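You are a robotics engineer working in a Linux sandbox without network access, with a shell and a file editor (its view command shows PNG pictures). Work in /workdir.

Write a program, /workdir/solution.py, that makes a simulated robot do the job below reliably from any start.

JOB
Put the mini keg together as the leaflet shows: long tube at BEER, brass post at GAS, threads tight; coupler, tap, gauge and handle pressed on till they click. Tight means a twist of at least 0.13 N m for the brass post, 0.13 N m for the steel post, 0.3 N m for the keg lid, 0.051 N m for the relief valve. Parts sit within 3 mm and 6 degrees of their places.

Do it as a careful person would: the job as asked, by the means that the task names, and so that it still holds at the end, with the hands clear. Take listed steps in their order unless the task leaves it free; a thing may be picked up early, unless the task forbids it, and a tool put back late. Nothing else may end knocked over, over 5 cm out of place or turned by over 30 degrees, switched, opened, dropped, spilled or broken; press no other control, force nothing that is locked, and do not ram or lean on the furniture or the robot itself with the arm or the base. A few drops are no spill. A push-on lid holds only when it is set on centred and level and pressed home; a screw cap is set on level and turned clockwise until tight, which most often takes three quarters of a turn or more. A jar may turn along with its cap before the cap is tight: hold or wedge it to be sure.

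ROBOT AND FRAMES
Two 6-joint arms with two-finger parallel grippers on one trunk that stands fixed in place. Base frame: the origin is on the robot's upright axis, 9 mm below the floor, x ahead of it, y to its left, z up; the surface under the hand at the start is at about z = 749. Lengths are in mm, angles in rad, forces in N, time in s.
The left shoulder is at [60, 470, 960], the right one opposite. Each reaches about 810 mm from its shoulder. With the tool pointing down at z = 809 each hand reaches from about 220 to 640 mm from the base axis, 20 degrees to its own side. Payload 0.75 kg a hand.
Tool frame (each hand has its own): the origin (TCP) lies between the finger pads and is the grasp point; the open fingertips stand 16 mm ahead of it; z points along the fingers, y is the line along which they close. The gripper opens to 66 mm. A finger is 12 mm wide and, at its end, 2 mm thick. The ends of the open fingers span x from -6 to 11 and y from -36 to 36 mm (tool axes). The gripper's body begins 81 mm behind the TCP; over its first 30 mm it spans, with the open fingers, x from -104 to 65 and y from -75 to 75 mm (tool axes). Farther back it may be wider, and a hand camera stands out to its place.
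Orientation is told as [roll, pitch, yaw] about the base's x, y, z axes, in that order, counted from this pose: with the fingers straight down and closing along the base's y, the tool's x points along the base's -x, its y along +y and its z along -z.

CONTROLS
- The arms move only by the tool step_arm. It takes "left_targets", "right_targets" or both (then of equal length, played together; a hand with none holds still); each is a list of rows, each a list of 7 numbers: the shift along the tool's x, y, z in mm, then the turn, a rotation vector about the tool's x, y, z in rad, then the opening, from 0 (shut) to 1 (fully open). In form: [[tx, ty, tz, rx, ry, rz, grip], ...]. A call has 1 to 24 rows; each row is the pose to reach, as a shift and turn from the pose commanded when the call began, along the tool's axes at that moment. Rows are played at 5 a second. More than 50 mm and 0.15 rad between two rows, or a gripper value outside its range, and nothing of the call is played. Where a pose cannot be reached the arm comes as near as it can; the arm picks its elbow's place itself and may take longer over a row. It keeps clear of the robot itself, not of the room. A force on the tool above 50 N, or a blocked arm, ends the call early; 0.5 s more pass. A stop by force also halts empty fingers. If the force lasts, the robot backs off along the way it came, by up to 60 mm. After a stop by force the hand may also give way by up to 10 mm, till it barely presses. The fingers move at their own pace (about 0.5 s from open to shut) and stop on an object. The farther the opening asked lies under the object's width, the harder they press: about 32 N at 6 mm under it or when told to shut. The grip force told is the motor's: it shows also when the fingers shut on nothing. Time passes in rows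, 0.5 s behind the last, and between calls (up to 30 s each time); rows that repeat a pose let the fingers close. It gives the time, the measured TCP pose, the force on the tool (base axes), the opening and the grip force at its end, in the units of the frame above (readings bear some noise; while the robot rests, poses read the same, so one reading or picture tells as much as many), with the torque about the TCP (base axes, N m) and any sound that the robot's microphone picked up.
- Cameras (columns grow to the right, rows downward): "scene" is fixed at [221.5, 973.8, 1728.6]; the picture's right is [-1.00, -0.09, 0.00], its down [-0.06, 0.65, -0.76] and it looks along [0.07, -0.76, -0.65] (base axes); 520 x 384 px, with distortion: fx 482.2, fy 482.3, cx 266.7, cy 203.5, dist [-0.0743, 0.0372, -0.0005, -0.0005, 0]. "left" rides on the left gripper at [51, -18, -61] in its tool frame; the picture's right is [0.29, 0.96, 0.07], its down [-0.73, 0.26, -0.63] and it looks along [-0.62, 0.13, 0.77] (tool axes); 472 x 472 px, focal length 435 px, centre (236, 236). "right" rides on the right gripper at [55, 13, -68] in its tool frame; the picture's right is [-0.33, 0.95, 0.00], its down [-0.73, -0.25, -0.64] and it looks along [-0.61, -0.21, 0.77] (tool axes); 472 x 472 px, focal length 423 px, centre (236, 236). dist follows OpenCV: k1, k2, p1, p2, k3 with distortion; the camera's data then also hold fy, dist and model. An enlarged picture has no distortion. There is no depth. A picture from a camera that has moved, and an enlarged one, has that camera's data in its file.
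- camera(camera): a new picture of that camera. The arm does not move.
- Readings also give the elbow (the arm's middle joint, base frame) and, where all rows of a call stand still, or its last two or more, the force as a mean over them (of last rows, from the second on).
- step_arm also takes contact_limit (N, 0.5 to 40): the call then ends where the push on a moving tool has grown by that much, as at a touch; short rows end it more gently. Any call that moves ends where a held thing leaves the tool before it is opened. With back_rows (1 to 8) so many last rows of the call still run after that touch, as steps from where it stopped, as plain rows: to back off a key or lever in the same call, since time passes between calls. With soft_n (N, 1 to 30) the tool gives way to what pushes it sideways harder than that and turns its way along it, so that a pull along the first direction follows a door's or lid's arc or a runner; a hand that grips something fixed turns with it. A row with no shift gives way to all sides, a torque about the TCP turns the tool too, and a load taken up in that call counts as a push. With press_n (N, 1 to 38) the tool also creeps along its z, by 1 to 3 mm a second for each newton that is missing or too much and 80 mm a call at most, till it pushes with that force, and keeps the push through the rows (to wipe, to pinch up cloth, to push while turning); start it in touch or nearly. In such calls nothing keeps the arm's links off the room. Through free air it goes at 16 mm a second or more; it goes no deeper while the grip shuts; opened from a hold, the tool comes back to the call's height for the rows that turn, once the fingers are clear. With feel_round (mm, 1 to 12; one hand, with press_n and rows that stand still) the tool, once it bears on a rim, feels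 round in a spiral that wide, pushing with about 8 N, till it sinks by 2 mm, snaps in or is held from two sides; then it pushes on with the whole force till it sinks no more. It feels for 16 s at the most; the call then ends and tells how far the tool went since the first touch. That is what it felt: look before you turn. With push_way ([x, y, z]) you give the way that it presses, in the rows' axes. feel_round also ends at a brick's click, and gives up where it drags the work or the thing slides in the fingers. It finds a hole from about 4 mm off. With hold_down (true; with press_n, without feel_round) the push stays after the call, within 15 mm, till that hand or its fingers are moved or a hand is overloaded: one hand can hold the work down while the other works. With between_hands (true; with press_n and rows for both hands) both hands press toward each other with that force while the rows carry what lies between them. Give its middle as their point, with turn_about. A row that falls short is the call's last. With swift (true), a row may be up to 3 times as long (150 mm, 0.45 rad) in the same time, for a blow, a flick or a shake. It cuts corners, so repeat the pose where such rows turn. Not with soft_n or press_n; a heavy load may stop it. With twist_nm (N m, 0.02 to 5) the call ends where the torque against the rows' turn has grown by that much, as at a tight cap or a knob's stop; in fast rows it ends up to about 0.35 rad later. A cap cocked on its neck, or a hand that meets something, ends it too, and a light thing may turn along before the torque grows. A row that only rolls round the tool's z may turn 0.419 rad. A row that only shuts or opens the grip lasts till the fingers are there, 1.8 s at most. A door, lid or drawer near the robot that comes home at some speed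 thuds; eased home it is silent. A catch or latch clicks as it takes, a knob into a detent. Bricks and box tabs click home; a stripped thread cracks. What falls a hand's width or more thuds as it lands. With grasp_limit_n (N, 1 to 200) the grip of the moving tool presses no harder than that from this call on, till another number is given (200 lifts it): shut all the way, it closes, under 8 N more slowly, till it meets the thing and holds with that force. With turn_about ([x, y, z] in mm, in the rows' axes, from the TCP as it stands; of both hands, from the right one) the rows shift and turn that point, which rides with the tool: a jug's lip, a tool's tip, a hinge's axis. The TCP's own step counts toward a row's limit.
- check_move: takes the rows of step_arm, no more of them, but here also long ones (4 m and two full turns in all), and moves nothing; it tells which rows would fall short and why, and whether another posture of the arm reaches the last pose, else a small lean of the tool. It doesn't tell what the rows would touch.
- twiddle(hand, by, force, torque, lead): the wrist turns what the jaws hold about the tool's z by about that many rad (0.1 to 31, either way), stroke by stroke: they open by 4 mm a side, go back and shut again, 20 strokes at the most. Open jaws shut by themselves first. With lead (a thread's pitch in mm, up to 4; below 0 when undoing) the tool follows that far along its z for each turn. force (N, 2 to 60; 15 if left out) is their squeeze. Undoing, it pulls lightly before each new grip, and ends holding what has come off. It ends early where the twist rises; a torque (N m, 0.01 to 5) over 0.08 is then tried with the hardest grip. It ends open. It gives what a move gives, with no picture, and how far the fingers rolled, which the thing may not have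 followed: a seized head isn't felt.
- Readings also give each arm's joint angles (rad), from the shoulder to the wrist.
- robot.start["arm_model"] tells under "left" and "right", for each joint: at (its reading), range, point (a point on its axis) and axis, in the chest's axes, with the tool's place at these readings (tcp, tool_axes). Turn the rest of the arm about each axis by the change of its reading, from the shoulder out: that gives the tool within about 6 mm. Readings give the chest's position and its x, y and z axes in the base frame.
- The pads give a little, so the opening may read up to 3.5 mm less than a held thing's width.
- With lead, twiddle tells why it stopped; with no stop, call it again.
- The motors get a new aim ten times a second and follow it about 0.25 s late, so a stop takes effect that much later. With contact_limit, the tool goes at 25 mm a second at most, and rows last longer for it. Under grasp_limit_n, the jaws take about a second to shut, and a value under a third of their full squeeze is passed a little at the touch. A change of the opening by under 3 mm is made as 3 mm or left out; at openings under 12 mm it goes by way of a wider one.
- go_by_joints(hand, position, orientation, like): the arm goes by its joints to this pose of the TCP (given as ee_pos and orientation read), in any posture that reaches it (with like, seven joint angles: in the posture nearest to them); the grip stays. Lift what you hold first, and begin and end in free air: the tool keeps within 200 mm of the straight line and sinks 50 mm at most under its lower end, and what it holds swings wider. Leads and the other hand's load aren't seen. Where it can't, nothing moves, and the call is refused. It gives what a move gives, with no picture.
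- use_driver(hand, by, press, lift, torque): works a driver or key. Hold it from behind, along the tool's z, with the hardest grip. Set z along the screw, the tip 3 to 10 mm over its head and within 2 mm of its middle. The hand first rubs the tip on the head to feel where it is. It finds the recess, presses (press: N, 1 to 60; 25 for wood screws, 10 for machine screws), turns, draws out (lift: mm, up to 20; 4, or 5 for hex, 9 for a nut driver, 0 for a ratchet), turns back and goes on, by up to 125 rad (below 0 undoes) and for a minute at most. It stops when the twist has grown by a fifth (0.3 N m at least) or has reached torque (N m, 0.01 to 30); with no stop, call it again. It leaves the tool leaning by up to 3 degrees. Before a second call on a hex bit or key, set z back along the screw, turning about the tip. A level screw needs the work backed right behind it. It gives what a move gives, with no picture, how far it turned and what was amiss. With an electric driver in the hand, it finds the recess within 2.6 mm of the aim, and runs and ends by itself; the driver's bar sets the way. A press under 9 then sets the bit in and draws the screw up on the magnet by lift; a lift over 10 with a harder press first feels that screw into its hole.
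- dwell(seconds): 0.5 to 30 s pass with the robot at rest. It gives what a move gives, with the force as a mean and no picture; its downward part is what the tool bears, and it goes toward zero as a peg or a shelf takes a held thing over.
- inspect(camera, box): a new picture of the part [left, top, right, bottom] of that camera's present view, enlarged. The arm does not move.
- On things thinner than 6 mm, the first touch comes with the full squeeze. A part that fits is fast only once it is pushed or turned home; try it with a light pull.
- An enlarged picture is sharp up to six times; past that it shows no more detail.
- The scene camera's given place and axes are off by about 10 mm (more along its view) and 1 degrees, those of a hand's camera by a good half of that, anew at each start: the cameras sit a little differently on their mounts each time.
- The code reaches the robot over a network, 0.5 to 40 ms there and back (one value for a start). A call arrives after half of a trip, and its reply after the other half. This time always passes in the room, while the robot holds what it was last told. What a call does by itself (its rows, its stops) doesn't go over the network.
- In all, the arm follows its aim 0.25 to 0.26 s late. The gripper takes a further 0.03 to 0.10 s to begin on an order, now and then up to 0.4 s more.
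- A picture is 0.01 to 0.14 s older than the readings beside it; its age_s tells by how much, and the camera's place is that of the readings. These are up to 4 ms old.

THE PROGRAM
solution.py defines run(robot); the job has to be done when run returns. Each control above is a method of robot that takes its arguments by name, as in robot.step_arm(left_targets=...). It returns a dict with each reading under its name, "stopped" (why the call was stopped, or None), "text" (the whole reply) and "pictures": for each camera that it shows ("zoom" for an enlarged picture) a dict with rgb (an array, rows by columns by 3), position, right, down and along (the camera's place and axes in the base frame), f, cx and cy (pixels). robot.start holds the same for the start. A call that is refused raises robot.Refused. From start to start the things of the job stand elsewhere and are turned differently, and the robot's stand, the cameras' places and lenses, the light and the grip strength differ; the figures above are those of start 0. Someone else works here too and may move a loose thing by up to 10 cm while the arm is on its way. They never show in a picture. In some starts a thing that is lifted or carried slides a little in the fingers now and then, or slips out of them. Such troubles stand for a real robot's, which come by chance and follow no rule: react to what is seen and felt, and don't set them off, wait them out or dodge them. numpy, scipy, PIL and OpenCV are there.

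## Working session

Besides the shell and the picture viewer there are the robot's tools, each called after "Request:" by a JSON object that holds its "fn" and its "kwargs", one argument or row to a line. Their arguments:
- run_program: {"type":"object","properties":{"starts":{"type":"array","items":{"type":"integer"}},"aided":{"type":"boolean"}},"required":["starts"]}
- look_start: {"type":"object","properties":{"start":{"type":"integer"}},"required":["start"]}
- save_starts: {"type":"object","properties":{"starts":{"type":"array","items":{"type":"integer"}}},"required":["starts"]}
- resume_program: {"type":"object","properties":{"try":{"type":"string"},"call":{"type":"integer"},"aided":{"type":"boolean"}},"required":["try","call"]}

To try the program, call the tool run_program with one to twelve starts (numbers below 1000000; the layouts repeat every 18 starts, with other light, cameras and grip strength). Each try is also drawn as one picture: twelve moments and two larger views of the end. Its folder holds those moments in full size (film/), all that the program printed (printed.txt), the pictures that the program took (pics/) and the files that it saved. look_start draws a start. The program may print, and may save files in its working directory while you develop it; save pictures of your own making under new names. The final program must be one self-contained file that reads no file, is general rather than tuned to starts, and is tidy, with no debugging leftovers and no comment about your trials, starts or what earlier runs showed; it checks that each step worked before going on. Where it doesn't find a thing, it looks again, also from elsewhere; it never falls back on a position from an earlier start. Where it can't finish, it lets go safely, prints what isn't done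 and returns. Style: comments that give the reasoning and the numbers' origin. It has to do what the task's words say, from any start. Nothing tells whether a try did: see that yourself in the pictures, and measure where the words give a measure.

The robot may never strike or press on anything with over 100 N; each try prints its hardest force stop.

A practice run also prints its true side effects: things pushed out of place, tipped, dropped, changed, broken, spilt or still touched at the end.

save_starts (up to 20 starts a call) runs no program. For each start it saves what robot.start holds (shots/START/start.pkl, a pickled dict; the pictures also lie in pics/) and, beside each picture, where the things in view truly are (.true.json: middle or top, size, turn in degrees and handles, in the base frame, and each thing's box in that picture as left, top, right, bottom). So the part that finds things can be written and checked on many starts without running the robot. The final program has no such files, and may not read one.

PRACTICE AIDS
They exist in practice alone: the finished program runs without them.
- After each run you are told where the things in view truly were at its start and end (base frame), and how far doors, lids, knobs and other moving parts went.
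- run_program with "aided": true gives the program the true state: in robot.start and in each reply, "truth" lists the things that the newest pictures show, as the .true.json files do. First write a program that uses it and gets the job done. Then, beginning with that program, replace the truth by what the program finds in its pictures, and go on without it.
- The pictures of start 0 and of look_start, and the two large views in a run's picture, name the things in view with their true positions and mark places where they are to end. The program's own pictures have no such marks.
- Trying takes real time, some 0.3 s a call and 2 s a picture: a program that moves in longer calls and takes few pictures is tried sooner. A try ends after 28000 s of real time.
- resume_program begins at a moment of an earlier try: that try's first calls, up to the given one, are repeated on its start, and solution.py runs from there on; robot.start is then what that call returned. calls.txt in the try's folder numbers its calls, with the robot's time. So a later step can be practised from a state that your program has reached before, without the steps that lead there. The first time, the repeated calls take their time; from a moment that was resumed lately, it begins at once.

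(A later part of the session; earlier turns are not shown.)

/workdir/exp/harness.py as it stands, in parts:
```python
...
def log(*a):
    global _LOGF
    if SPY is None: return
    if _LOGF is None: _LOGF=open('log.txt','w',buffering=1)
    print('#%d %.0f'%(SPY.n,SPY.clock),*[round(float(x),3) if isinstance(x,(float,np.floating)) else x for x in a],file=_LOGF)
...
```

```bash
cd /workdir && cat tools/tightplot.py && grep -n "tighten\|stroke" runs/047_start51/log.txt | cut -c1-200 | head -90
```

```text
exec(open('/workdir/tools/ck2.py').read())
import sys,glob,re
names=['brass','steel','lid','valve']; need=[.13,.13,.3,.051]
ds=[d for run in sys.argv[1:] for d in sorted(glob.glob('/workdir/runs/%s_start*'%run))]
w,h=150,200
img=np.full((4*h,len(ds)*w,3),255,np.uint8)
for j,d in enumerate(ds):
    seq=[];k={}; C={c[0]:c for c in pickle.load(open(d+'/calls.pkl','rb'))[0]}
    for l in open(d+'/log.txt'):
        ws=l.split()
        if ' tighten ' in l:
            _,_,a,r=C[int(ws[0][1:])]; s=a['hand']; Rr=Rotation.from_euler('xyz',r[s+'_orientation']).as_matrix()@DOWN
            sg=1 if s=='left' else -1; ch=Chain(np.array([60,470.*sg,960])); cmd=np.delete(a['like'],2)*[-sg,1,1,-sg,1,-sg]
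            q=ch.nearest(pose(Rr,r[s+'_ee_pos']),cmd)
            seq.append((-float(re.search(r'\[(.*?)\]',l)[1].split()[5]),-Rr[:,2]@r[s+'_torque'],10*(cmd-q)[5]))
        if ' stroke ' in l and seq:
            i=names.index(ws[3]); top=[.6,.6,.9,.4][i]; k[i]=k.get(i,-1)+1
            P=lambda a,t:(int(j*w+5+a/max(0.8,seq[-1][0])*(w-10)),int((i+1)*h-10-t/top*(h-12)))
            cv2.line(img,P(0,0),P(.8,0),(150,150,150)); cv2.line(img,P(0,need[i]),P(.8,need[i]),(0,180,0)); cv2.line(img,P(0,0),P(0,top),(150,150,150))
            for m,c in ((1,(160,160,255)),(2,(220,0,0) if k[i]==0 else (0,0,0))):
                for a,b in zip(seq,seq[1:]): cv2.line(img,P(a[0],a[m]),P(b[0],b[m]),c,1,cv2.LINE_AA)
            cv2.putText(img,d.split('start')[1]+' '+ws[3],(j*w+20,i*h+12),0,.4,(0,0,0)); seq=[]
cv2.imwrite('/tmp/m.png',img)
328:#600 963 stroke brass post False False 2.895 0.06 [-1.059  1.822 -3.436]
333:#611 982 stroke brass post False False 2.889 0.01 [-0.066  0.672 -2.366]
339:#624 1002 stroke brass post False False 2.896 0.0 [ 0.042  0.562 -2.983]
344:#635 1024 stroke brass post False False 2.897 0.0 [-1.024  1.74  -4.16 ]
350:#646 1044 stroke brass post True False 1.554 -0.05 [-1.737  2.524 -4.135]
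355:#657 1057    tighten 1 [ 0.002 -0.001 -0.099  0.001  0.    -0.01 ] [ 1.1 -1.5  6.3] 0.08 18.4
356:#658 1058    tighten 2 [ 0.102  0.099 -0.199  0.     0.    -0.026] [1.1 0.3 4.2] 0.1 18.0
357:#659 1058    tighten 3 [ 0.202  0.098 -0.198  0.     0.    -0.044] [ 0.  -1.2  9.3] 0.11 18.0
358:#660 1059    tighten 4 [ 0.591  0.29  -0.588 -0.001 -0.001 -0.066] [ 1.3 -3.3 15.1] 0.07 18.0
359:#661 1060    tighten 5 [ 0.694  0.3   -0.599 -0.001  0.    -0.077] [-0.3 -1.2  9.6] 0.08 18.0
360:#662 1061    tighten 6 [ 0.688  0.311 -0.611 -0.002  0.001 -0.094] [ 0.3 -1.3  8.5] 0.13 18.0
361:#663 1061    tighten 7 [ 0.796  0.298 -0.698 -0.     0.    -0.105] [-0.2 -1.3  9. ] 0.13 18.0
362:#664 1062    tighten 8 [ 0.89   0.321 -0.723 -0.001  0.002 -0.122] [-0.6 -2.1  8.5] 0.1 18.0
363:#665 1063    tighten 9 [ 0.896  0.411 -0.711 -0.001  0.002 -0.133] [-0.9 -0.5  8.4] 0.15 18.0
364:#666 1064    tighten 10 [ 0.894  0.504 -0.702 -0.001  0.001 -0.157] [ 1.5 -0.9  9.6] 0.15 18.0
365:#667 1064    tighten 11 [ 0.898  0.502 -0.801 -0.     0.001 -0.173] [ 0.6 -1.   9.2] 0.13 18.0
366:#668 1065    tighten 12 [ 0.992  0.506 -0.804 -0.002  0.001 -0.188] [ 1.6 -1.2  8.3] 0.15 18.0
367:#669 1066    tighten 13 [ 0.998  0.606 -0.804 -0.001  0.001 -0.2  ] [ 1.  -1.5  9.3] 0.16 18.0
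368:#670 1067    tighten 14 [ 1.091  0.518 -1.018 -0.001  0.003 -0.226] [ 2.6 -1.7 14.9] 0.16 18.0
369:#671 1067    tighten 15 [ 1.094  0.598 -0.996 -0.001  0.001 -0.233] [-0.2 -0.6  9.1] 0.2 18.0
370:#672 1068    tighten 16 [ 1.092  0.693 -0.99  -0.002 -0.    -0.256] [0.6 0.2 9.8] 0.18 18.0
371:#673 1069    tighten 17 [ 1.103  0.809 -1.107 -0.     0.002 -0.27 ] [-1.1 -0.3  9.7] 0.18 18.0
372:#674 1070    tighten 18 [ 1.092  0.694 -1.091 -0.002  0.    -0.28 ] [ 0.9 -0.4 11.9] 0.18 18.0
373:#675 1070    tighten 19 [ 1.191  0.71  -1.008 -0.002  0.002 -0.303] [ 0.2 -0.4 11.1] 0.23 18.0
374:#676 1071    tighten 20 [ 1.294  0.7   -0.997 -0.002  0.001 -0.315] [-0.5  0.8  9.3] 0.2 18.0
375:#677 1072    tighten 21 [ 1.29   0.716 -1.014 -0.003  0.002 -0.334] [ 0.1  0.2 11.9] 0.18 18.0
376:#678 1073    tighten 22 [ 1.393  0.705 -1.002 -0.002  0.002 -0.347] [ 1.4 -0.8 11.6] 0.18 18.0
377:#679 1073    tighten 23 [ 1.395  0.808 -1.105 -0.002  0.002 -0.367] [-0.7  1.2 11. ] 0.19 18.0
378:#680 1074    tighten 24 [ 1.493  0.72  -1.119 -0.002  0.003 -0.38 ] [ 1.5 -1.1 12. ] 0.15 18.0
379:#681 1075    tighten 25 [ 1.491  0.704 -1.102 -0.002  0.002 -0.399] [ 1.  -1.  12.4] 0.19 18.4
380:#682 1076    tighten 26 [ 1.599  0.804 -1.101 -0.001  0.002 -0.418] [-0.3  0.7  9.7] 0.18 18.4
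381:#683 1076    tighten 27 [ 1.599  0.803 -1.2   -0.001  0.002 -0.423] [ 0.7 -0.9  8.7] 0.2 18.4
382:#684 1077    tighten 28 [ 1.592  0.792 -1.288 -0.002  0.001 -0.448] [ 1.2 -1.4 12.2] 0.2 18.4
383:#685 1078    tighten 29 [ 1.695  0.789 -1.487 -0.001  0.001 -0.465] [ 0.9 -0.6 11.3] 0.22 18.4
384:#686 1078    tighten 30 [ 1.589  0.797 -1.596 -0.002  0.002 -0.484] [-0.8  0.8  9.8] 0.18 18.4
385:#687 1079    tighten 31 [ 1.686  0.701 -1.601 -0.002  0.002 -0.495] [ 0.8 -0.8 12.1] 0.2 18.4
386:#688 1080    tighten 32 [ 1.68   0.709 -1.811 -0.003  0.003 -0.516] [ 1.1 -1.3 10.8] 0.17 18.4
387:#689 1081    tighten 33 [ 1.782  0.708 -1.91  -0.002  0.003 -0.528] [-0.6  1.6  9.7] 0.2 18.4
388:#690 1082    tighten 34 [ 1.793  0.778 -1.978 -0.     0.001 -0.542] [-0.5 -0.7  8.3] 0.17 18.4
389:#691 1082    tighten 35 [ 1.884  0.678 -2.079 -0.001  0.001 -0.565] [ 1.3 -1.1 10.6] 0.23 18.4
390:#692 1083    tighten 36 [ 1.786  0.906 -2.309 -0.002  0.004 -0.584] [-0.3  1.4 10.3] 0.13 18.4
391:#693 1084    tighten 37 [ 1.881  0.778 -2.38  -0.001  0.001 -0.6  ] [ 1.2 -0.3 11.2] 0.11 18.4
392:#694 1084    tighten 38 [ 1.876  0.89  -2.593 -0.002  0.002 -0.617] [ 0.8  0.  10.3] 0.12 18.4
393:#695 1085    tighten 39 [ 1.971  0.808 -2.714 -0.003  0.004 -0.633] [ 1.8  0.3 11.7] 0.08 18.4
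394:#696 1086    tighten 40 [ 1.979  0.893 -2.797 -0.002  0.003 -0.65 ] [ 0.2 -0.2  9.9] 0.11 18.4
395:#697 1087    tighten 41 [ 2.167  0.694 -3.001 -0.003  0.003 -0.671] [ 1.2 -1.2 10.7] 0.1 18.4
396:#698 1088    tighten 42 [ 2.272  0.792 -3.2   -0.002  0.004 -0.69 ] [-0.3  0.1 10.2] 0.08 18.4
397:#699 1088    tighten 43 [ 2.274  0.792 -3.199 -0.001  0.004 -0.697] [-0.6  1.3  9.6] 0.1 18.4
398:#700 1089    tighten 44 [ 2.361  0.687 -3.396 -0.003  0.003 -0.721] [ 1.2 -0.7 12.7] 0.03 18.4
399:#701 1090    tighten 45 [ 2.366  0.685 -3.494 -0.002  0.004 -0.739] [0.7 1.2 9.9] 0.05 18.4
400:#702 1090    tighten 46 [ 2.262  0.698 -3.509 -0.003  0.004 -0.754] [0.2 0.4 9.3] 0.0 18.4
401:#703 1091    tighten 47 [ 2.353  0.588 -3.7   -0.004  0.003 -0.773] [ 0.9 -0.3 12.1] 0.02 18.4
402:#704 1092    tighten 48 [ 2.453  0.579 -3.791 -0.003  0.003 -0.789] [0.  0.7 9.6] 0.04 18.4
403:#704 1092 stroke brass post False True -2.053 0.04 [ 0.501  5.107 -4.276]
446:#784 1194 stroke steel post False False 2.89 0.03 [-2.135  2.963 -2.508]
452:#797 1214 stroke steel post False False 2.889 0.07 [-2.504  4.435 -4.807]
457:#808 1232 stroke steel post False False 2.892 0.04 [ 0.11   0.76  -2.584]
462:#819 1251 stroke steel post False False 2.898 -0.03 [-1.951  1.924 -4.068]
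468:#830 1267 stroke steel post True False -1.638 -0.03 [-0.335  2.379 -4.307]
473:#841 1277    tighten 1 [ 0.107  0.101  0.     0.001  0.001 -0.01 ] [ 1.8 -1.9  6.9] 0.04 18.0
474:#842 1278    tighten 2 [ 0.207  0.086 -0.077  0.001 -0.002 -0.028] [-0.5  0.7  6.7] 0.07 18.0
475:#843 1279    tighten 3 [ 0.21   0.086 -0.077  0.002 -0.001 -0.04 ] [ 1.7 -0.5  6.5] 0.14 18.0
476:#844 1280    tighten 4 [ 0.303  0.194 -0.291  0.001 -0.001 -0.056] [ 2.1 -2.5 12.4] 0.09 18.0
477:#845 1280    tighten 5 [ 0.599  0.176 -0.77   0.    -0.003 -0.077] [ 2.4 -3.5 14.9] 0.03 18.0
478:#846 1281    tighten 6 [ 0.604  0.278 -0.77   0.001 -0.002 -0.093] [ 0.7 -1.6  8.9] 0.16 18.0
479:#847 1282    tighten 7 [ 0.598  0.279 -0.773  0.    -0.003 -0.108] [ 1.3 -0.6  8.2] 0.13 18.0
480:#848 1283    tighten 8 [ 0.701  0.279 -0.773  0.001 -0.002 -0.12 ] [ 0.9 -0.8  8.4] 0.15 18.0
481:#849 1283    tighten 9 [ 0.713  0.365 -0.748  0.003 -0.004 -0.134] [ 0.6 -1.   8.1] 0.14 18.0
482:#850 1284    tighten 10 [ 0.708  0.367 -0.752  0.002 -0.004 -0.15 ] [ 2.1 -1.5  8.1] 0.17 18.0
483:#851 1285    tighten 11 [ 0.812  0.367 -0.752  0.003 -0.003 -0.168] [ 0.7 -0.8  7.4] 0.16 18.0
484:#852 1286    tighten 12 [ 0.808  0.47  -0.757  0.002 -0.003 -0.183] [ 1.9 -1.5  7.1] 0.17 18.0
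485:#853 1286    tighten 13 [ 0.911  0.47  -0.856  0.003 -0.003 -0.204] [ 1.8 -0.2  7.4] 0.15 18.0
486:#854 1287    tighten 14 [ 0.905  0.473 -0.862  0.001 -0.003 -0.217] [ 2.1 -1.7  7. ] 0.22 18.0
487:#855 1288    tighten 15 [ 1.012  0.567 -0.851  0.003 -0.003 -0.237] [ 1.5 -0.7  7.2] 0.17 18.0
488:#856 1288    tighten 16 [ 1.007  0.563 -0.846  0.001 -0.005 -0.249] [ 0.8 -0.8  7.6] 0.21 18.0
489:#857 1289    tighten 17 [ 1.112  0.664 -0.846  0.002 -0.004 -0.268] [-1.1  1.8  7.8] 0.18 18.0
490:#858 1290    tighten 18 [ 1.114  0.665 -0.846  0.003 -0.004 -0.28 ] [-1.4  0.4  7.2] 0.18 18.0
491:#859 1291    tighten 19 [ 1.013  0.674 -0.961  0.003 -0.002 -0.3  ] [-0.7 -0.2  8.1] 0.22 18.0
492:#860 1292    tighten 20 [ 1.017  0.667 -0.949  0.004 -0.003 -0.313] [0.7 0.2 7.9] 0.2 18.0
493:#861 1292    tighten 21 [ 1.112  0.664 -0.946  0.003 -0.004 -0.333] [0.  0.3 7.6] 0.22 18.0
494:#862 1293    tighten 22 [ 1.117  0.766 -0.946  0.004 -0.003 -0.346] [1.1 0.2 7.5] 0.2 18.0
495:#863 1294    tighten 23 [ 1.211  0.77  -0.955  0.002 -0.003 -0.364] [-0.1  0.3  7.3] 0.23 18.0
496:#864 1294    tighten 24 [ 1.214  0.77  -1.055  0.003 -0.003 -0.38 ] [0.3 0.7 7.2] 0.21 18.0
497:#865 1295    tighten 25 [ 1.21   0.877 -1.064  0.002 -0.003 -0.397] [0.7 0.4 7.7] 0.16 18.0
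498:#866 1296    tighten 26 [ 1.318  0.86  -1.038  0.004 -0.004 -0.411] [0.  0.7 8.1] 0.21 18.0
499:#867 1297    tighten 27 [ 1.418  0.963 -1.143  0.004 -0.004 -0.429] [0.1 0.4 7.4] 0.28 18.4
500:#868 1298    tighten 28 [ 1.413  1.07  -1.153  0.003 -0.003 -0.444] [-0.1  1.3  7.6] 0.25 18.4
501:#868 1298 stroke steel post False True -2.404 0.25 [-1.101  4.537 -1.186]
589:#1086 1631 stroke lid False False 2.894 0.1 [-1.945  2.291 -4.218]
594:#1097 1652 stroke lid False False 2.887 0.04 [-1.691  1.629 -3.153]
```

```bash
cd /workdir && cat > /tmp/a.py <<'E'
import pickle,glob
for d in sorted(glob.glob('/workdir/runs/047_start*')):
    C={c[0]:c for c in pickle.load(open(d+'/calls.pkl','rb'))[0]}
    seq=[];out=[]
    for l in open(d+'/log.txt'):
        ws=l.split()
        if ' tighten ' in l:
            _,_,a,r=C[int(ws[0][1:])]; s=a['hand']; import re
            v=[float(x) for x in re.search(r'\[(.*?)\]',l)[1].split()]
            seq.append((r[s+'_grasp_force'],r[s+'_grip_width'],v[2],v[5]))
        if ' stroke ' in l and seq:
            out.append('%s F%.0f-%.0f w%.1f-%.1f z%.1f a%.2f'%(ws[3][:3],seq[0][0],seq[-1][0],seq[0][1],seq[-1][1],seq[-1][2],-seq[-1][3])); 
            if d.endswith('51') and ws[3]=='brass': print([x[0] for x in seq])
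            seq=[]
    print(d[-2:],' | '.join(out))
E
python3 /tmp/a.py; python3 tools/tightplot.py 047
```

```text
49 bra F33-33 w17.0-16.7 z-0.3 a0.18 | ste F33-33 w17.0-16.7 z-0.3 a0.16 | lid F33-33 w54.3-54.3 z-0.1 a0.24 | val F33-33 w17.0-17.0 z-0.1 a0.24
50 bra F34-33 w19.1-19.1 z-0.2 a0.07 | ste F33-33 w19.6-19.6 z-0.4 a0.13 | lid F33-33 w62.3-62.3 z-0.3 a0.14 | val F33-33 w19.6-19.6 z-0.0 a0.27
[32.7, 32.3, 33.0, 32.4, 33.4, 33.3, 32.8, 33.1, 33.1, 32.9, 33.1, 32.7, 32.7, 33.1, 33.3, 32.8, 33.2, 33.0, 33.0, 33.1, 32.9, 32.9, 33.2, 32.8, 33.2, 32.9, 32.6, 33.3, 32.7, 33.1, 33.2, 32.7, 32.9, 33.0, 32.8, 32.4, 33.1, 32.9, 33.1, 33.2, 32.8, 32.8, 33.2, 33.0, 33.1, 32.9, 32.5, 32.5]
51 bra F33-32 w18.4-18.4 z-3.8 a0.79 | ste F34-33 w18.0-18.4 z-1.2 a0.44 | lid F33-32 w58.5-58.1 z-0.9 a0.38 | val F34-33 w18.4-18.4 z-0.3 a0.08
52 bra F33-33 w16.9-16.9 z-0.1 a0.10 | ste F33-33 w17.2-17.2 z-0.3 a0.22 | lid F33-33 w55.4-55.4 z-0.1 a0.26 | val F33-33 w17.2-17.4 z-0.1 a0.23
53 bra F32-32 w17.3-17.3 z-0.3 a0.03 | ste F32-32 w17.3-17.0 z-0.6 a0.19 | lid F32-29 w56.0-55.0 z-3.2 a0.44 | val F33-32 w17.3-17.3 z0.1 a0.04
54 bra F32-33 w17.0-16.8 z-0.1 a0.12 | ste F33-33 w16.8-16.8 z-0.0 a0.01 | lid F33-33 w54.8-54.8 z-0.4 a0.23 | val F33-33 w17.0-17.0 z0.1 a0.20
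55 bra F32-32 w18.1-18.1 z-0.5 a0.07 | ste F31-32 w18.3-18.3 z-0.4 a0.12 | lid F32-32 w58.9-58.9 z-0.6 a0.31 | val F32-32 w18.0-18.0 z-0.6 a0.28
56 bra F33-33 w17.0-16.7 z0.2 a0.12 | ste F33-33 w16.7-16.7 z-0.0 a0.17 | lid F33-33 w54.3-54.3 z-0.1 a0.39 | val F33-33 w17.0-17.0 z-0.5 a0.26
57 bra F33-33 w18.9-18.9 z-0.3 a0.22 | ste F32-33 w18.9-18.9 z-0.5 a0.15 | lid F33-33 w60.6-60.6 z-0.7 a0.37 | val F33-33 w18.9-18.9 z-0.1 a0.17
58 bra F33-33 w17.6-17.6 z-0.1 a0.08 | ste F32-33 w17.2-17.2 z-0.2 a0.02 | lid F33-33 w55.6-55.6 z-0.1 a0.22 | val F32-33 w17.4-17.4 z-0.1 a0.18
59 bra F33-33 w18.8-18.8 z-0.4 a0.11 | ste F33-33 w18.5-18.5 z-0.6 a0.20 | lid F33-33 w59.4-59.6 z-0.5 a0.20 | val F33-33 w18.2-18.5 z-0.2 a0.18
60 bra F33-33 w18.0-18.0 z-0.4 a0.07 | ste F33-33 w18.4-18.0 z-1.6 a0.33 | lid F33-30 w58.9-57.8 z-6.8 a0.45 | val F33-33 w18.2-18.2 z-0.2 a0.01
```

View /tmp/m.png

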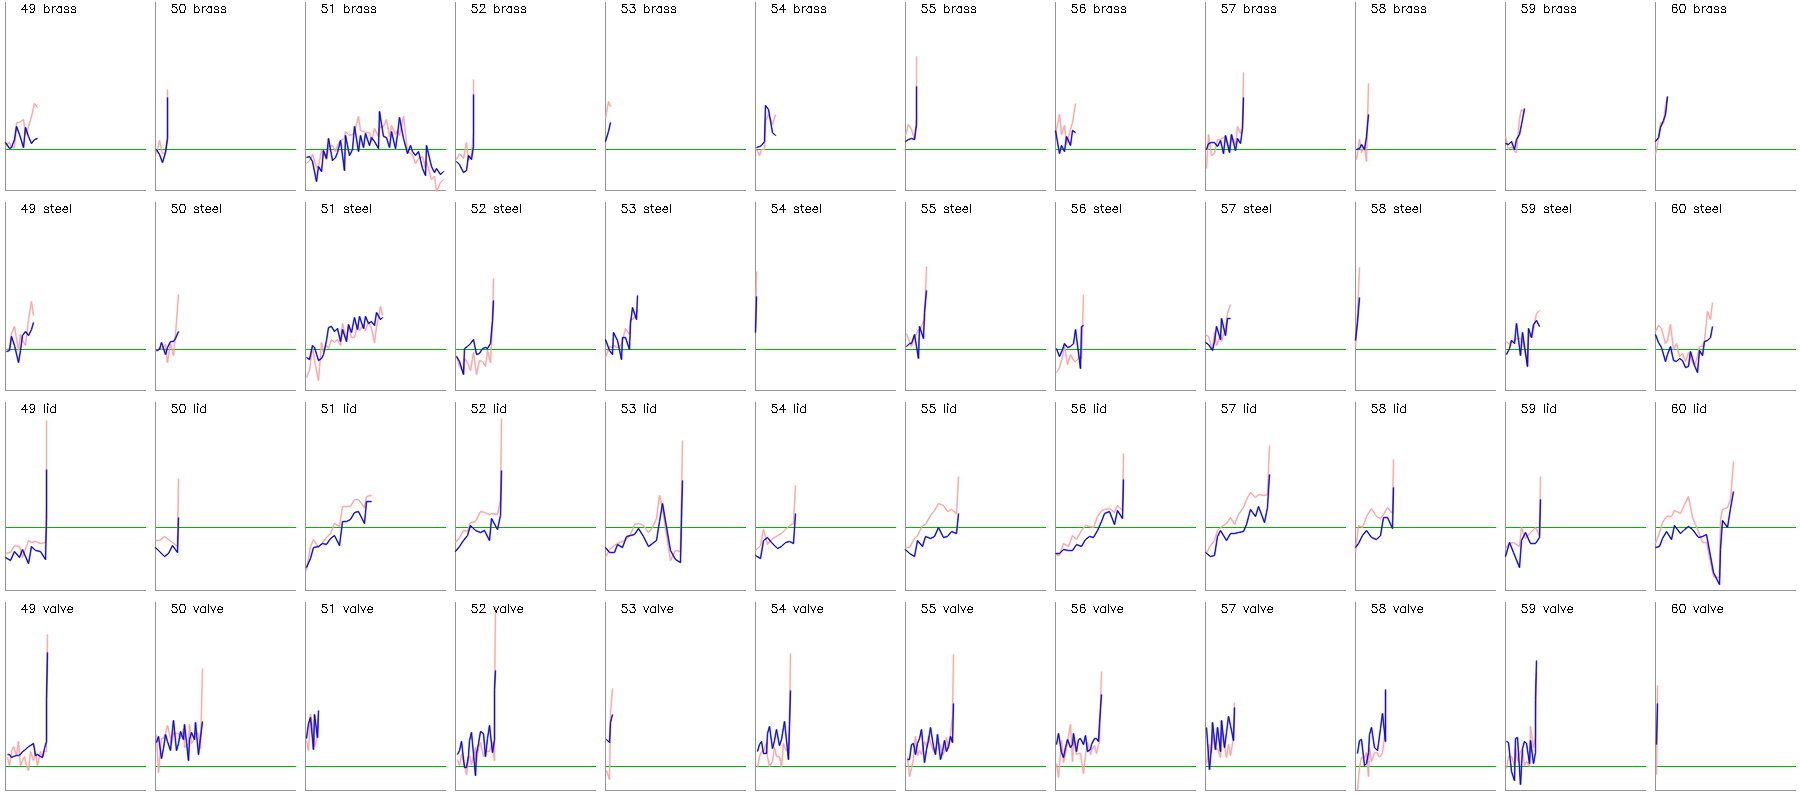

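```bash
cd /workdir && cp -r src old/src_ctx10 && cat src/40* | sed -n 1,70p && grep -n "clicked" src/* && grep -n "def ramp" -A3 src/10* && grep -n "def refit_keg" -A22 src/62* && grep -n "def find_keg" -A30 src/62*
```

```text
# ---------------------------------------------------------------------------
# What stands on the table, and how far an arm is from it.
# ---------------------------------------------------------------------------
STAND = 177.0  # the robot's own platform, a slab from z = 772 to 840, reaches this far ahead


class Trouble(Exception):
    """A step did not work."""


class Lost(Trouble):
    """A part is not in the fingers as it should be."""


class NoWay(Trouble):
    """An arm finds no free way to a posture."""


class Unreachable(Trouble):
    """No grasp brings a part to where it should go."""


class Thing:
    """A part or an obstacle. While a hand holds it, in_hand is its pose in that tool's frame."""

    def __init__(self, name, shape, T=np.eye(4)):
        self.name, self.shape, self.T = name, shape, T
        self.in_hand = None
        self.extent = max(solid.extent for solid in shape)

    @property
    def place(self):
        return self.T[:3, 3]

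    def distance(self, points):
        local = apply(inv(self.T), points)
        return np.min([solid.distance(local) for solid in self.shape], axis=0)


def sized(name, scale):
    return placed(SHAPES[name], np.eye(4), scale)


class Part(Thing):
    def __init__(self, seat, scale):
        super().__init__(seat.name, sized(seat.name, scale))
        self.seat = seat
        self.clicked = self.done = False
        self.skin, self.normals, self.colours = map(np.concatenate, zip(*[solid.surface(1.2) for solid in self.shape]))
        self.length = self.skin[:, 2].max()
        self.middle = EZ * self.length / 2
        self.shunned = []  # the arms and grasps that failed to pick it up
        self.perched = False  # whether it was just seen sitting wrongly on its seat
        self.cramped = False  # whether the hands lacked the room to get at it
        # Points on the rims and along the axis stand for the part when it is carried past things.
        around = spins(EZ, np.arange(8) * np.pi / 4)[..., 0]
        points = np.vstack([apply(solid.frame, np.vstack([around * r + EZ * z for r, z in zip(solid.r, solid.z)]
                                                         + [EZ * z for z in np.arange(solid.z.min(), solid.z.max(), 15)]))
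                            for solid in self.shape])
        points = points[np.unique(np.round(points / 4), axis=0, return_index=True)[1]]
        self.balls = np.c_[points, np.zeros(len(points))]
        # Its resting poses on the level z = 0, with the middle of its axis over the origin.
        turns = [ry(tilt) @ rz(spin) for tilt, spin in np.radians(RESTS[self.name])]
        self.rests = [pose(R, [-R[0, 2] * self.length / 2, 0, -(self.skin @ R[2]).min()]) for R in turns]

    @property
    def centre(self):
        return apply(self.T, self.middle)


src/25_parts.py:109:# it first meets its seat, where the fingers let it go, and where it ends once it has dropped, been screwed or clicked.
src/40_room.py:48:        self.clicked = self.done = False
src/45_arm.py:63:            self.room.at_work.clicked = True
src/72_fastening.py:97:    if not part.clicked:
src/72_fastening.py:104:            if part.clicked or arm.force[2] > 40 or norm(apply(arm.tool, point) - apply(tool, point)) > 6:
src/72_fastening.py:107:            log("   bear", force, apply(arm.tool, point) - apply(tool, point), arm.force, part.clicked)
src/72_fastening.py:112:    if not part.clicked:
src/72_fastening.py:113:        raise Trouble(f"the {part.name} has not clicked")
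```

```bash
cd /workdir && sed -n 70,140p src/40*; grep -n "def ramp" -A3 src/*; cat src/62*
```

```text
class Room:
    def __init__(self):
        self.table = 760.0  # the highest that the task allows, till the calibration has measured it
        self.scale = 1.07  # the middle of the kits' sizes, likewise
        self.things = [Thing("stand", [box(400, 1600, 68)], at(STAND - 200, 0, 772)),
                       Thing("mast", [box(400, 600, 1200)], at(-250, 0, 700))]
        self.keg = Thing("keg", sized("keg", self.scale), at(450, 0, 749 + KEG_HEIGHT * self.scale))  # till it is seen
        self.things.append(self.keg)
        # What may stand on a table that has not been surveyed: parts up to the long tube's height, and the leaflet behind.
        self.unknown = [Thing("parts", [box(700, 1500, 190)], at(540, 0, 760)), Thing("far", [box(300, 1500, 290)], at(760, 0, 760))]
        self.arms = []
        self.holders = []  # the rack and the drying board
        self.parts = []  # in the leaflet's order; those whose places are known are also among the things
        self.fitted = []  # the parts that are on their seats
        self.top = self.backdrop = None  # where the table's top is, and what stands behind it
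        self.at_work = None  # the part that is being fitted
        self.chance = np.random.default_rng(0)

    @property
    def loose(self):
        return [part for part in self.parts if part not in self.fitted]

    @contextlib.contextmanager
    def unsurveyed(self):
        """Keep the arms high for a while."""
        self.things += self.unknown
        try:
            yield
        finally:
            self.forget(*self.unknown)

    def forget(self, *things):
        self.things = [thing for thing in self.things if thing not in things]

    def seat_pose(self, seat, height):
        return self.keg.T @ at(seat.x * self.scale, 0, height * self.scale)

    def move_keg(self, T):
        for thing in self.fitted:
            thing.T = T @ inv(self.keg.T) @ thing.T
        self.keg.T = T

    def clearance(self, balls, ignore=(), enough=60.0):
        """For each set of balls, the smallest distance to the table and to what is not in a hand."""
        gaps = np.minimum(balls[..., 2] - balls[..., 3] - self.table, enough) if "table" not in ignore else (
            np.full(balls.shape[:-1], enough))
        for thing in self.things:
            if thing.in_hand is None and thing not in ignore:
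                near = norm(balls[..., :3] - thing.place) - balls[..., 3] < thing.extent + enough
                if near.any():
                    gaps[near] = np.minimum(gaps[near], thing.distance(balls[near][:, :3]) - balls[near][:, 3])
        return gaps.min(-1)

    def solids(self, point, ignore=()):
        """The solids, in the base frame, that may hide what a camera looks for near the point."""
        return [solid.placed(thing.T) for thing in self.things if thing not in ignore and thing.name in SHAPES
                and (thing is self.keg or thing.distance(point) < 70) for solid in thing.shape]


def carried(balls, T):
    """The balls at each of the poses T."""
    points = balls[..., :3] @ np.swapaxes(T[..., :3, :3], -1, -2) + T[..., None, :3, 3]
    return np.concatenate([points, np.broadcast_to(balls[..., 3:], points.shape[:-1] + (1,))], -1)
src/55_recognise.py:17:def ramp(value, start, end):
src/55_recognise.py-18-    return np.clip((value - start) / (end - start), 0, 1)
src/55_recognise.py-19-
src/55_recognise.py-20-
# ---------------------------------------------------------------------------
# Finding things: where to look from, and what to make of the pictures.
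# ---------------------------------------------------------------------------
def park(arm):
    """Fold the arm back over its own side of the table, where the other never comes."""
    home = np.array([-0.15 * arm.sign, -0.55, 2.0, 0, 1.3, 0])
    if norm((arm.joints - home)[:3]) > 0.1:
        arm.travel(home, rest=0)


def other_arm(arm):
    return next(other for other in arm.room.arms if other is not arm)


def arms_near(room, point):
    return sorted(room.arms, key=lambda arm: norm(arm.shoulder - point))


def free_arm(room, point):
    """The nearer arm with an empty hand, once the other is out of its way."""
    arm = next(arm for arm in arms_near(room, point) if not arm.held)
    park(other_arm(arm))
    return arm


def viewpoints(arm, point, elevation, ignore, beside, far):
    """Postures from which the camera sees the point, best at right angles to another line of sight."""
    room, other = arm.room, other_arm(arm)
    elevations = np.unique(np.clip(elevation + np.array([-0.45, -0.2, 0, 0.25, 0.55]), 0.15, 1.5))
    choices = np.array(list(itertools.product(far + np.array([0, 80, 180, 310]), SPINS, elevations)))
    rays = direction(choices[:, 1], choices[:, 2]).T
    sight = point + rays[:, None] * np.linspace(25, choices[:, 0], 25).T[..., None]
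    sight = np.concatenate([sight, np.zeros(sight.shape[:2] + (1,))], -1)
    theirs = other.balls(other.joints)[0]
    gaps = np.minimum(room.clearance(sight, [*ignore, *room.unknown, "table"], 25.0),
                      (cdist(sight[:, 1:].reshape(-1, 4)[:, :3], theirs[:, :3]) - theirs[:, 3]).reshape(len(sight), -1).min(1))
    costs = (25 - gaps) / 8 + choices[:, 0] / 300 + 2 * np.abs(choices[:, 2] - elevation)
    if beside is not None:
        costs += 4 * (rays @ unit(beside)) ** 2
    rolls = turns_about_z(SPINS[::2]) @ inv(arm.mount)
    tools = np.array([aimed(arm, eye, point, 0) @ arm.mount for eye in sight[:, -1, :3]])[:, None] @ rolls
    joints = arm.chain.solutions(tools)
    costs = costs[:, None, None] + 0.25 * norm(joints - arm.joints)
    usable = (leeway(joints) > 0.08) & (np.abs(joints[..., 4]) > 0.4) & (outreach(joints) > 0.25)
    joints = joints[usable][np.argsort(costs[usable])]
    for first in range(0, len(joints), 100):
        clear = np.flatnonzero(arm.clearance(joints[first:first + 100], opening=WIDEST) > 40)
        if len(clear):
            yield joints[first + clear[0]]


def watch(arm, point, elevation, ignore, beside=None, far=170.0):
    arm.opening = WIDEST
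    for joints in itertools.islice(viewpoints(arm, point, elevation, ignore, beside, far), 6):
        with contextlib.suppress(NoWay):
            return arm.travel(joints)
    raise Trouble(f"the {arm.side} camera has no view of the work")


def calibrate(room):
    calibration, keg = Calibration(room), room.keg
    with room.unsurveyed():
        for arm in room.arms:
            park(arm)
            if not calibration.see_fingers(arm):
                watch(arm, np.array([350, room.chance.uniform(200, 500) * arm.sign, room.table]), 1.3, [], far=400)
                if not calibration.see_fingers(arm):  # against another background
                    raise Trouble(f"the {arm.side} camera does not see its fingers")
        for arm in room.arms:
            for x, y, elevation in ((450, 0, 1.0), (380, -150, 1.2), (380, 150, 1.2), (550, 0, 1.3), (450, 330, 1.1), (450, -330, 1.1)):
                if not calibration.sightings[arm]:
                    guess = np.array([x, y, keg.place[2]]) if calibration.first_guess is None else keg.place + [0, y / 6, 0]
                    watch(arm, guess, elevation, [keg], far=430)
                    calibration.see_keg(arm, keg)
            if not calibration.sightings[arm]:
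                raise Trouble("the keg is not found")
            for joints in calibration.views(arm, keg, 12):
                with contextlib.suppress(Trouble):
                    arm.travel(joints)
                    calibration.see_keg(arm, keg)
            park(arm)
    misfit = calibration.residuals(calibration.values).std()  # about 0.8 when all is well
    log("cal", room.scale, room.table, keg.place, misfit, [len(s) for s in calibration.sightings.values()])
    if misfit > 1.8 or min(map(len, calibration.sightings.values())) < 9:
        raise Trouble("the views of the keg disagree")


def refit_keg(room, pictures, reach=8.0):
    """Follow the keg, which slides and turns a little when it is worked on. Gives whether it was seen."""
    keg, start = room.keg, room.keg.T
    for turn in (0, -0.12, 0.12, -0.24, -0.36, -0.48):  # screwing turns it clockwise
        room.move_keg(start @ pose(rz(turn)))
        fit = locate(pictures, keg.shape, keg.T, reach, spread([reach, reach, 0.01], [1e-4, 1e-4, 0.08]), room.solids(keg.place, [keg]))
        log("  keg", fit.score, fit.count, difference(fit.T, start)[[0, 1, 5]])
        if fit.score > 0.5:
            break
    room.move_keg(pose(rz(heading(fit.T[:3, 0])), np.r_[fit.T[:2, 3], start[2, 3]]) if fit.score > 0.5 else start)
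    return fit.score > 0.5


def find_keg(room):
    """Look at the keg where it was; if it is not there, search from farther and farther."""
    keg, beside = room.keg, None
    for far in (280, 400, 450, 500):
        arm = free_arm(room, keg.place)
        watch(arm, keg.place, 1.1, [keg, *room.fitted], beside, far)
        picture = arm.look(keg.place, far)
        beside = (picture.eye - keg.place) * [1, 1, 0]
        fit = spot_keg(room, picture)
        if fit.score > 0.4:
            room.move_keg(pose(rz(heading(fit.T[:3, 0])), picture.on_level(picture.project(fit.T[:3, 3]), keg.place[2])))
        if refit_keg(room, [picture]):
            return
    raise Trouble("the keg is not found")


def close_ups(room, point, span, ignore, far):
    """Two pictures of a place, from directions as different as can be."""
    arm, pictures = free_arm(room, point), []
    for _ in range(2):
        watch(arm, point, 0.9, ignore, pictures[0].eye - point if pictures else None, far)
        pictures.append(arm.look(point, span))
    return pictures


def overlap(part, T, other, theirs):
    apart = cdist(apply(T, part.skin[::20]), apply(theirs, other.skin[::20]))
    return min(apart.min(0).mean(), apart.min(1).mean()) < 9


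def allot(missing, finds):
    """Share out the places where something was seen among the missing parts, so that the fits add up best."""
    places = []
    for part, fit in sorted(finds, key=lambda find: -find[1].score):
        fits = next((fits for first, T, fits in places if overlap(part, fit.T, first, T)), {})
        if not fits:
            places.append((part, fit.T, fits))
        fits.setdefault(part.name, fit)
    gains = np.array([[fits[part.name].score - LIKELY if part.name in fits else 0 for *_, fits in places] for part in missing])
    return {missing[i]: places[j][2][missing[i].name] for i, j in zip(*linear_sum_assignment(-gains)) if gains[i, j] > 0}


def survey(room):
    """Map the table, and find the loose parts whose places are not known."""
    pictures = []
    for arm in room.arms:
        park(arm)
    with room.unsurveyed():
        for arm in room.arms:
            for x, y in ((330, 540), (330, 320), (330, 100), (600, 100), (600, 320), (600, 540)):
                scatter = np.r_[room.chance.uniform(-40, 40, 2), 0]  # another survey sees behind other things
                watch(arm, np.array([x, y * arm.sign, room.table]) + scatter, 1.5, room.things, far=430)
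                pictures.append(arm.look())
            park(arm)
        plan = TableMap(room, pictures)
        room.forget(*room.holders, room.backdrop, *(part for part in room.loose if part.in_hand is None and plan.lacks(part)))
        room.top, room.backdrop = plan.top, Thing("backdrop", [Backdrop(plan.behind)], at(0, 0, room.table))
        seen = filter(plan.find_holder, (Thing(name, sized(name, room.scale)) for name in ("rack", "board")))
        room.holders = list({holder.name: holder for holder in [*room.holders, *seen]}.values())
        room.things += [room.backdrop, *room.holders]
        # Each spot is the point under it, how far round it to search, and the picture's middle height and span.
        spots = []
        for holder in room.holders:
            places, look = (SLOTS, (7, 45, 100)) if holder.name == "rack" else ((-66, 0, 66), (36, 20, 140))
            spots += [(apply(holder.T, EX * x * room.scale), *look) for x in places]
        spots += [(foot, 30, 15, 140) for foot in plan.spots()]
        spots += [(apply(room.keg.T, 55 * direction(angle, 0)), 40, 15, 160) for angle in SPINS[3::6]]
        missing = [part for part in room.loose if part not in room.things]
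        finds, chosen = [], {}
        for foot, reach, height, span in spots:
            sure = [part for part, fit in chosen.items() if fit.score > SURE]
            if len(sure) == len(missing):
                break
            with contextlib.suppress(Trouble):
                views = close_ups(room, foot + EZ * height, span, room.loose + room.holders, 320)
                log("SPOT", foot.round(1).tolist(), reach)
                for part in {part.name: part for part in missing}.values():
                    fit = recognise(room, views, part, foot, reach)
                    if fit.score > 0.15:
                        log("   ", part.name, fit.score, np.array(fit.parts), fit.count, apply(fit.T, part.middle))
                    if fit.score > LIKELY and not any(overlap(part, fit.T, other, other.T)
                                                      for other in room.loose + room.fitted if other not in missing):
                        finds.append((part, fit))
            chosen = allot(missing, finds)
    for part, fit in chosen.items():
        log("found", part.name, fit.score, apply(fit.T, part.middle), fit.T[2, :3])
        part.T = fit.T
        room.things.append(part)


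def examine(room, part):
    """Measure a loose part's pose from near by. Gives whether it is where it was."""
    foot = np.r_[part.centre[:2], room.keg.place[2] if part.centre[2] > room.keg.place[2] else room.table]
    pictures = close_ups(room, part.centre, part.length + 70, [part], 170 + part.length / 2)
    fit = recognise(room, pictures, part, foot, 7 if part.name in RACKED and part.T[2, 2] > 0.9 else 22)
    log("examine", part.name, fit.score, np.array(getattr(fit, "parts", 0)), difference(fit.T, part.T)[:3], fit.T[2, :3])
    if fit.score > LIKELY:
        part.T = fit.T
    else:
        room.forget(part)
    return fit.score > LIKELY
```

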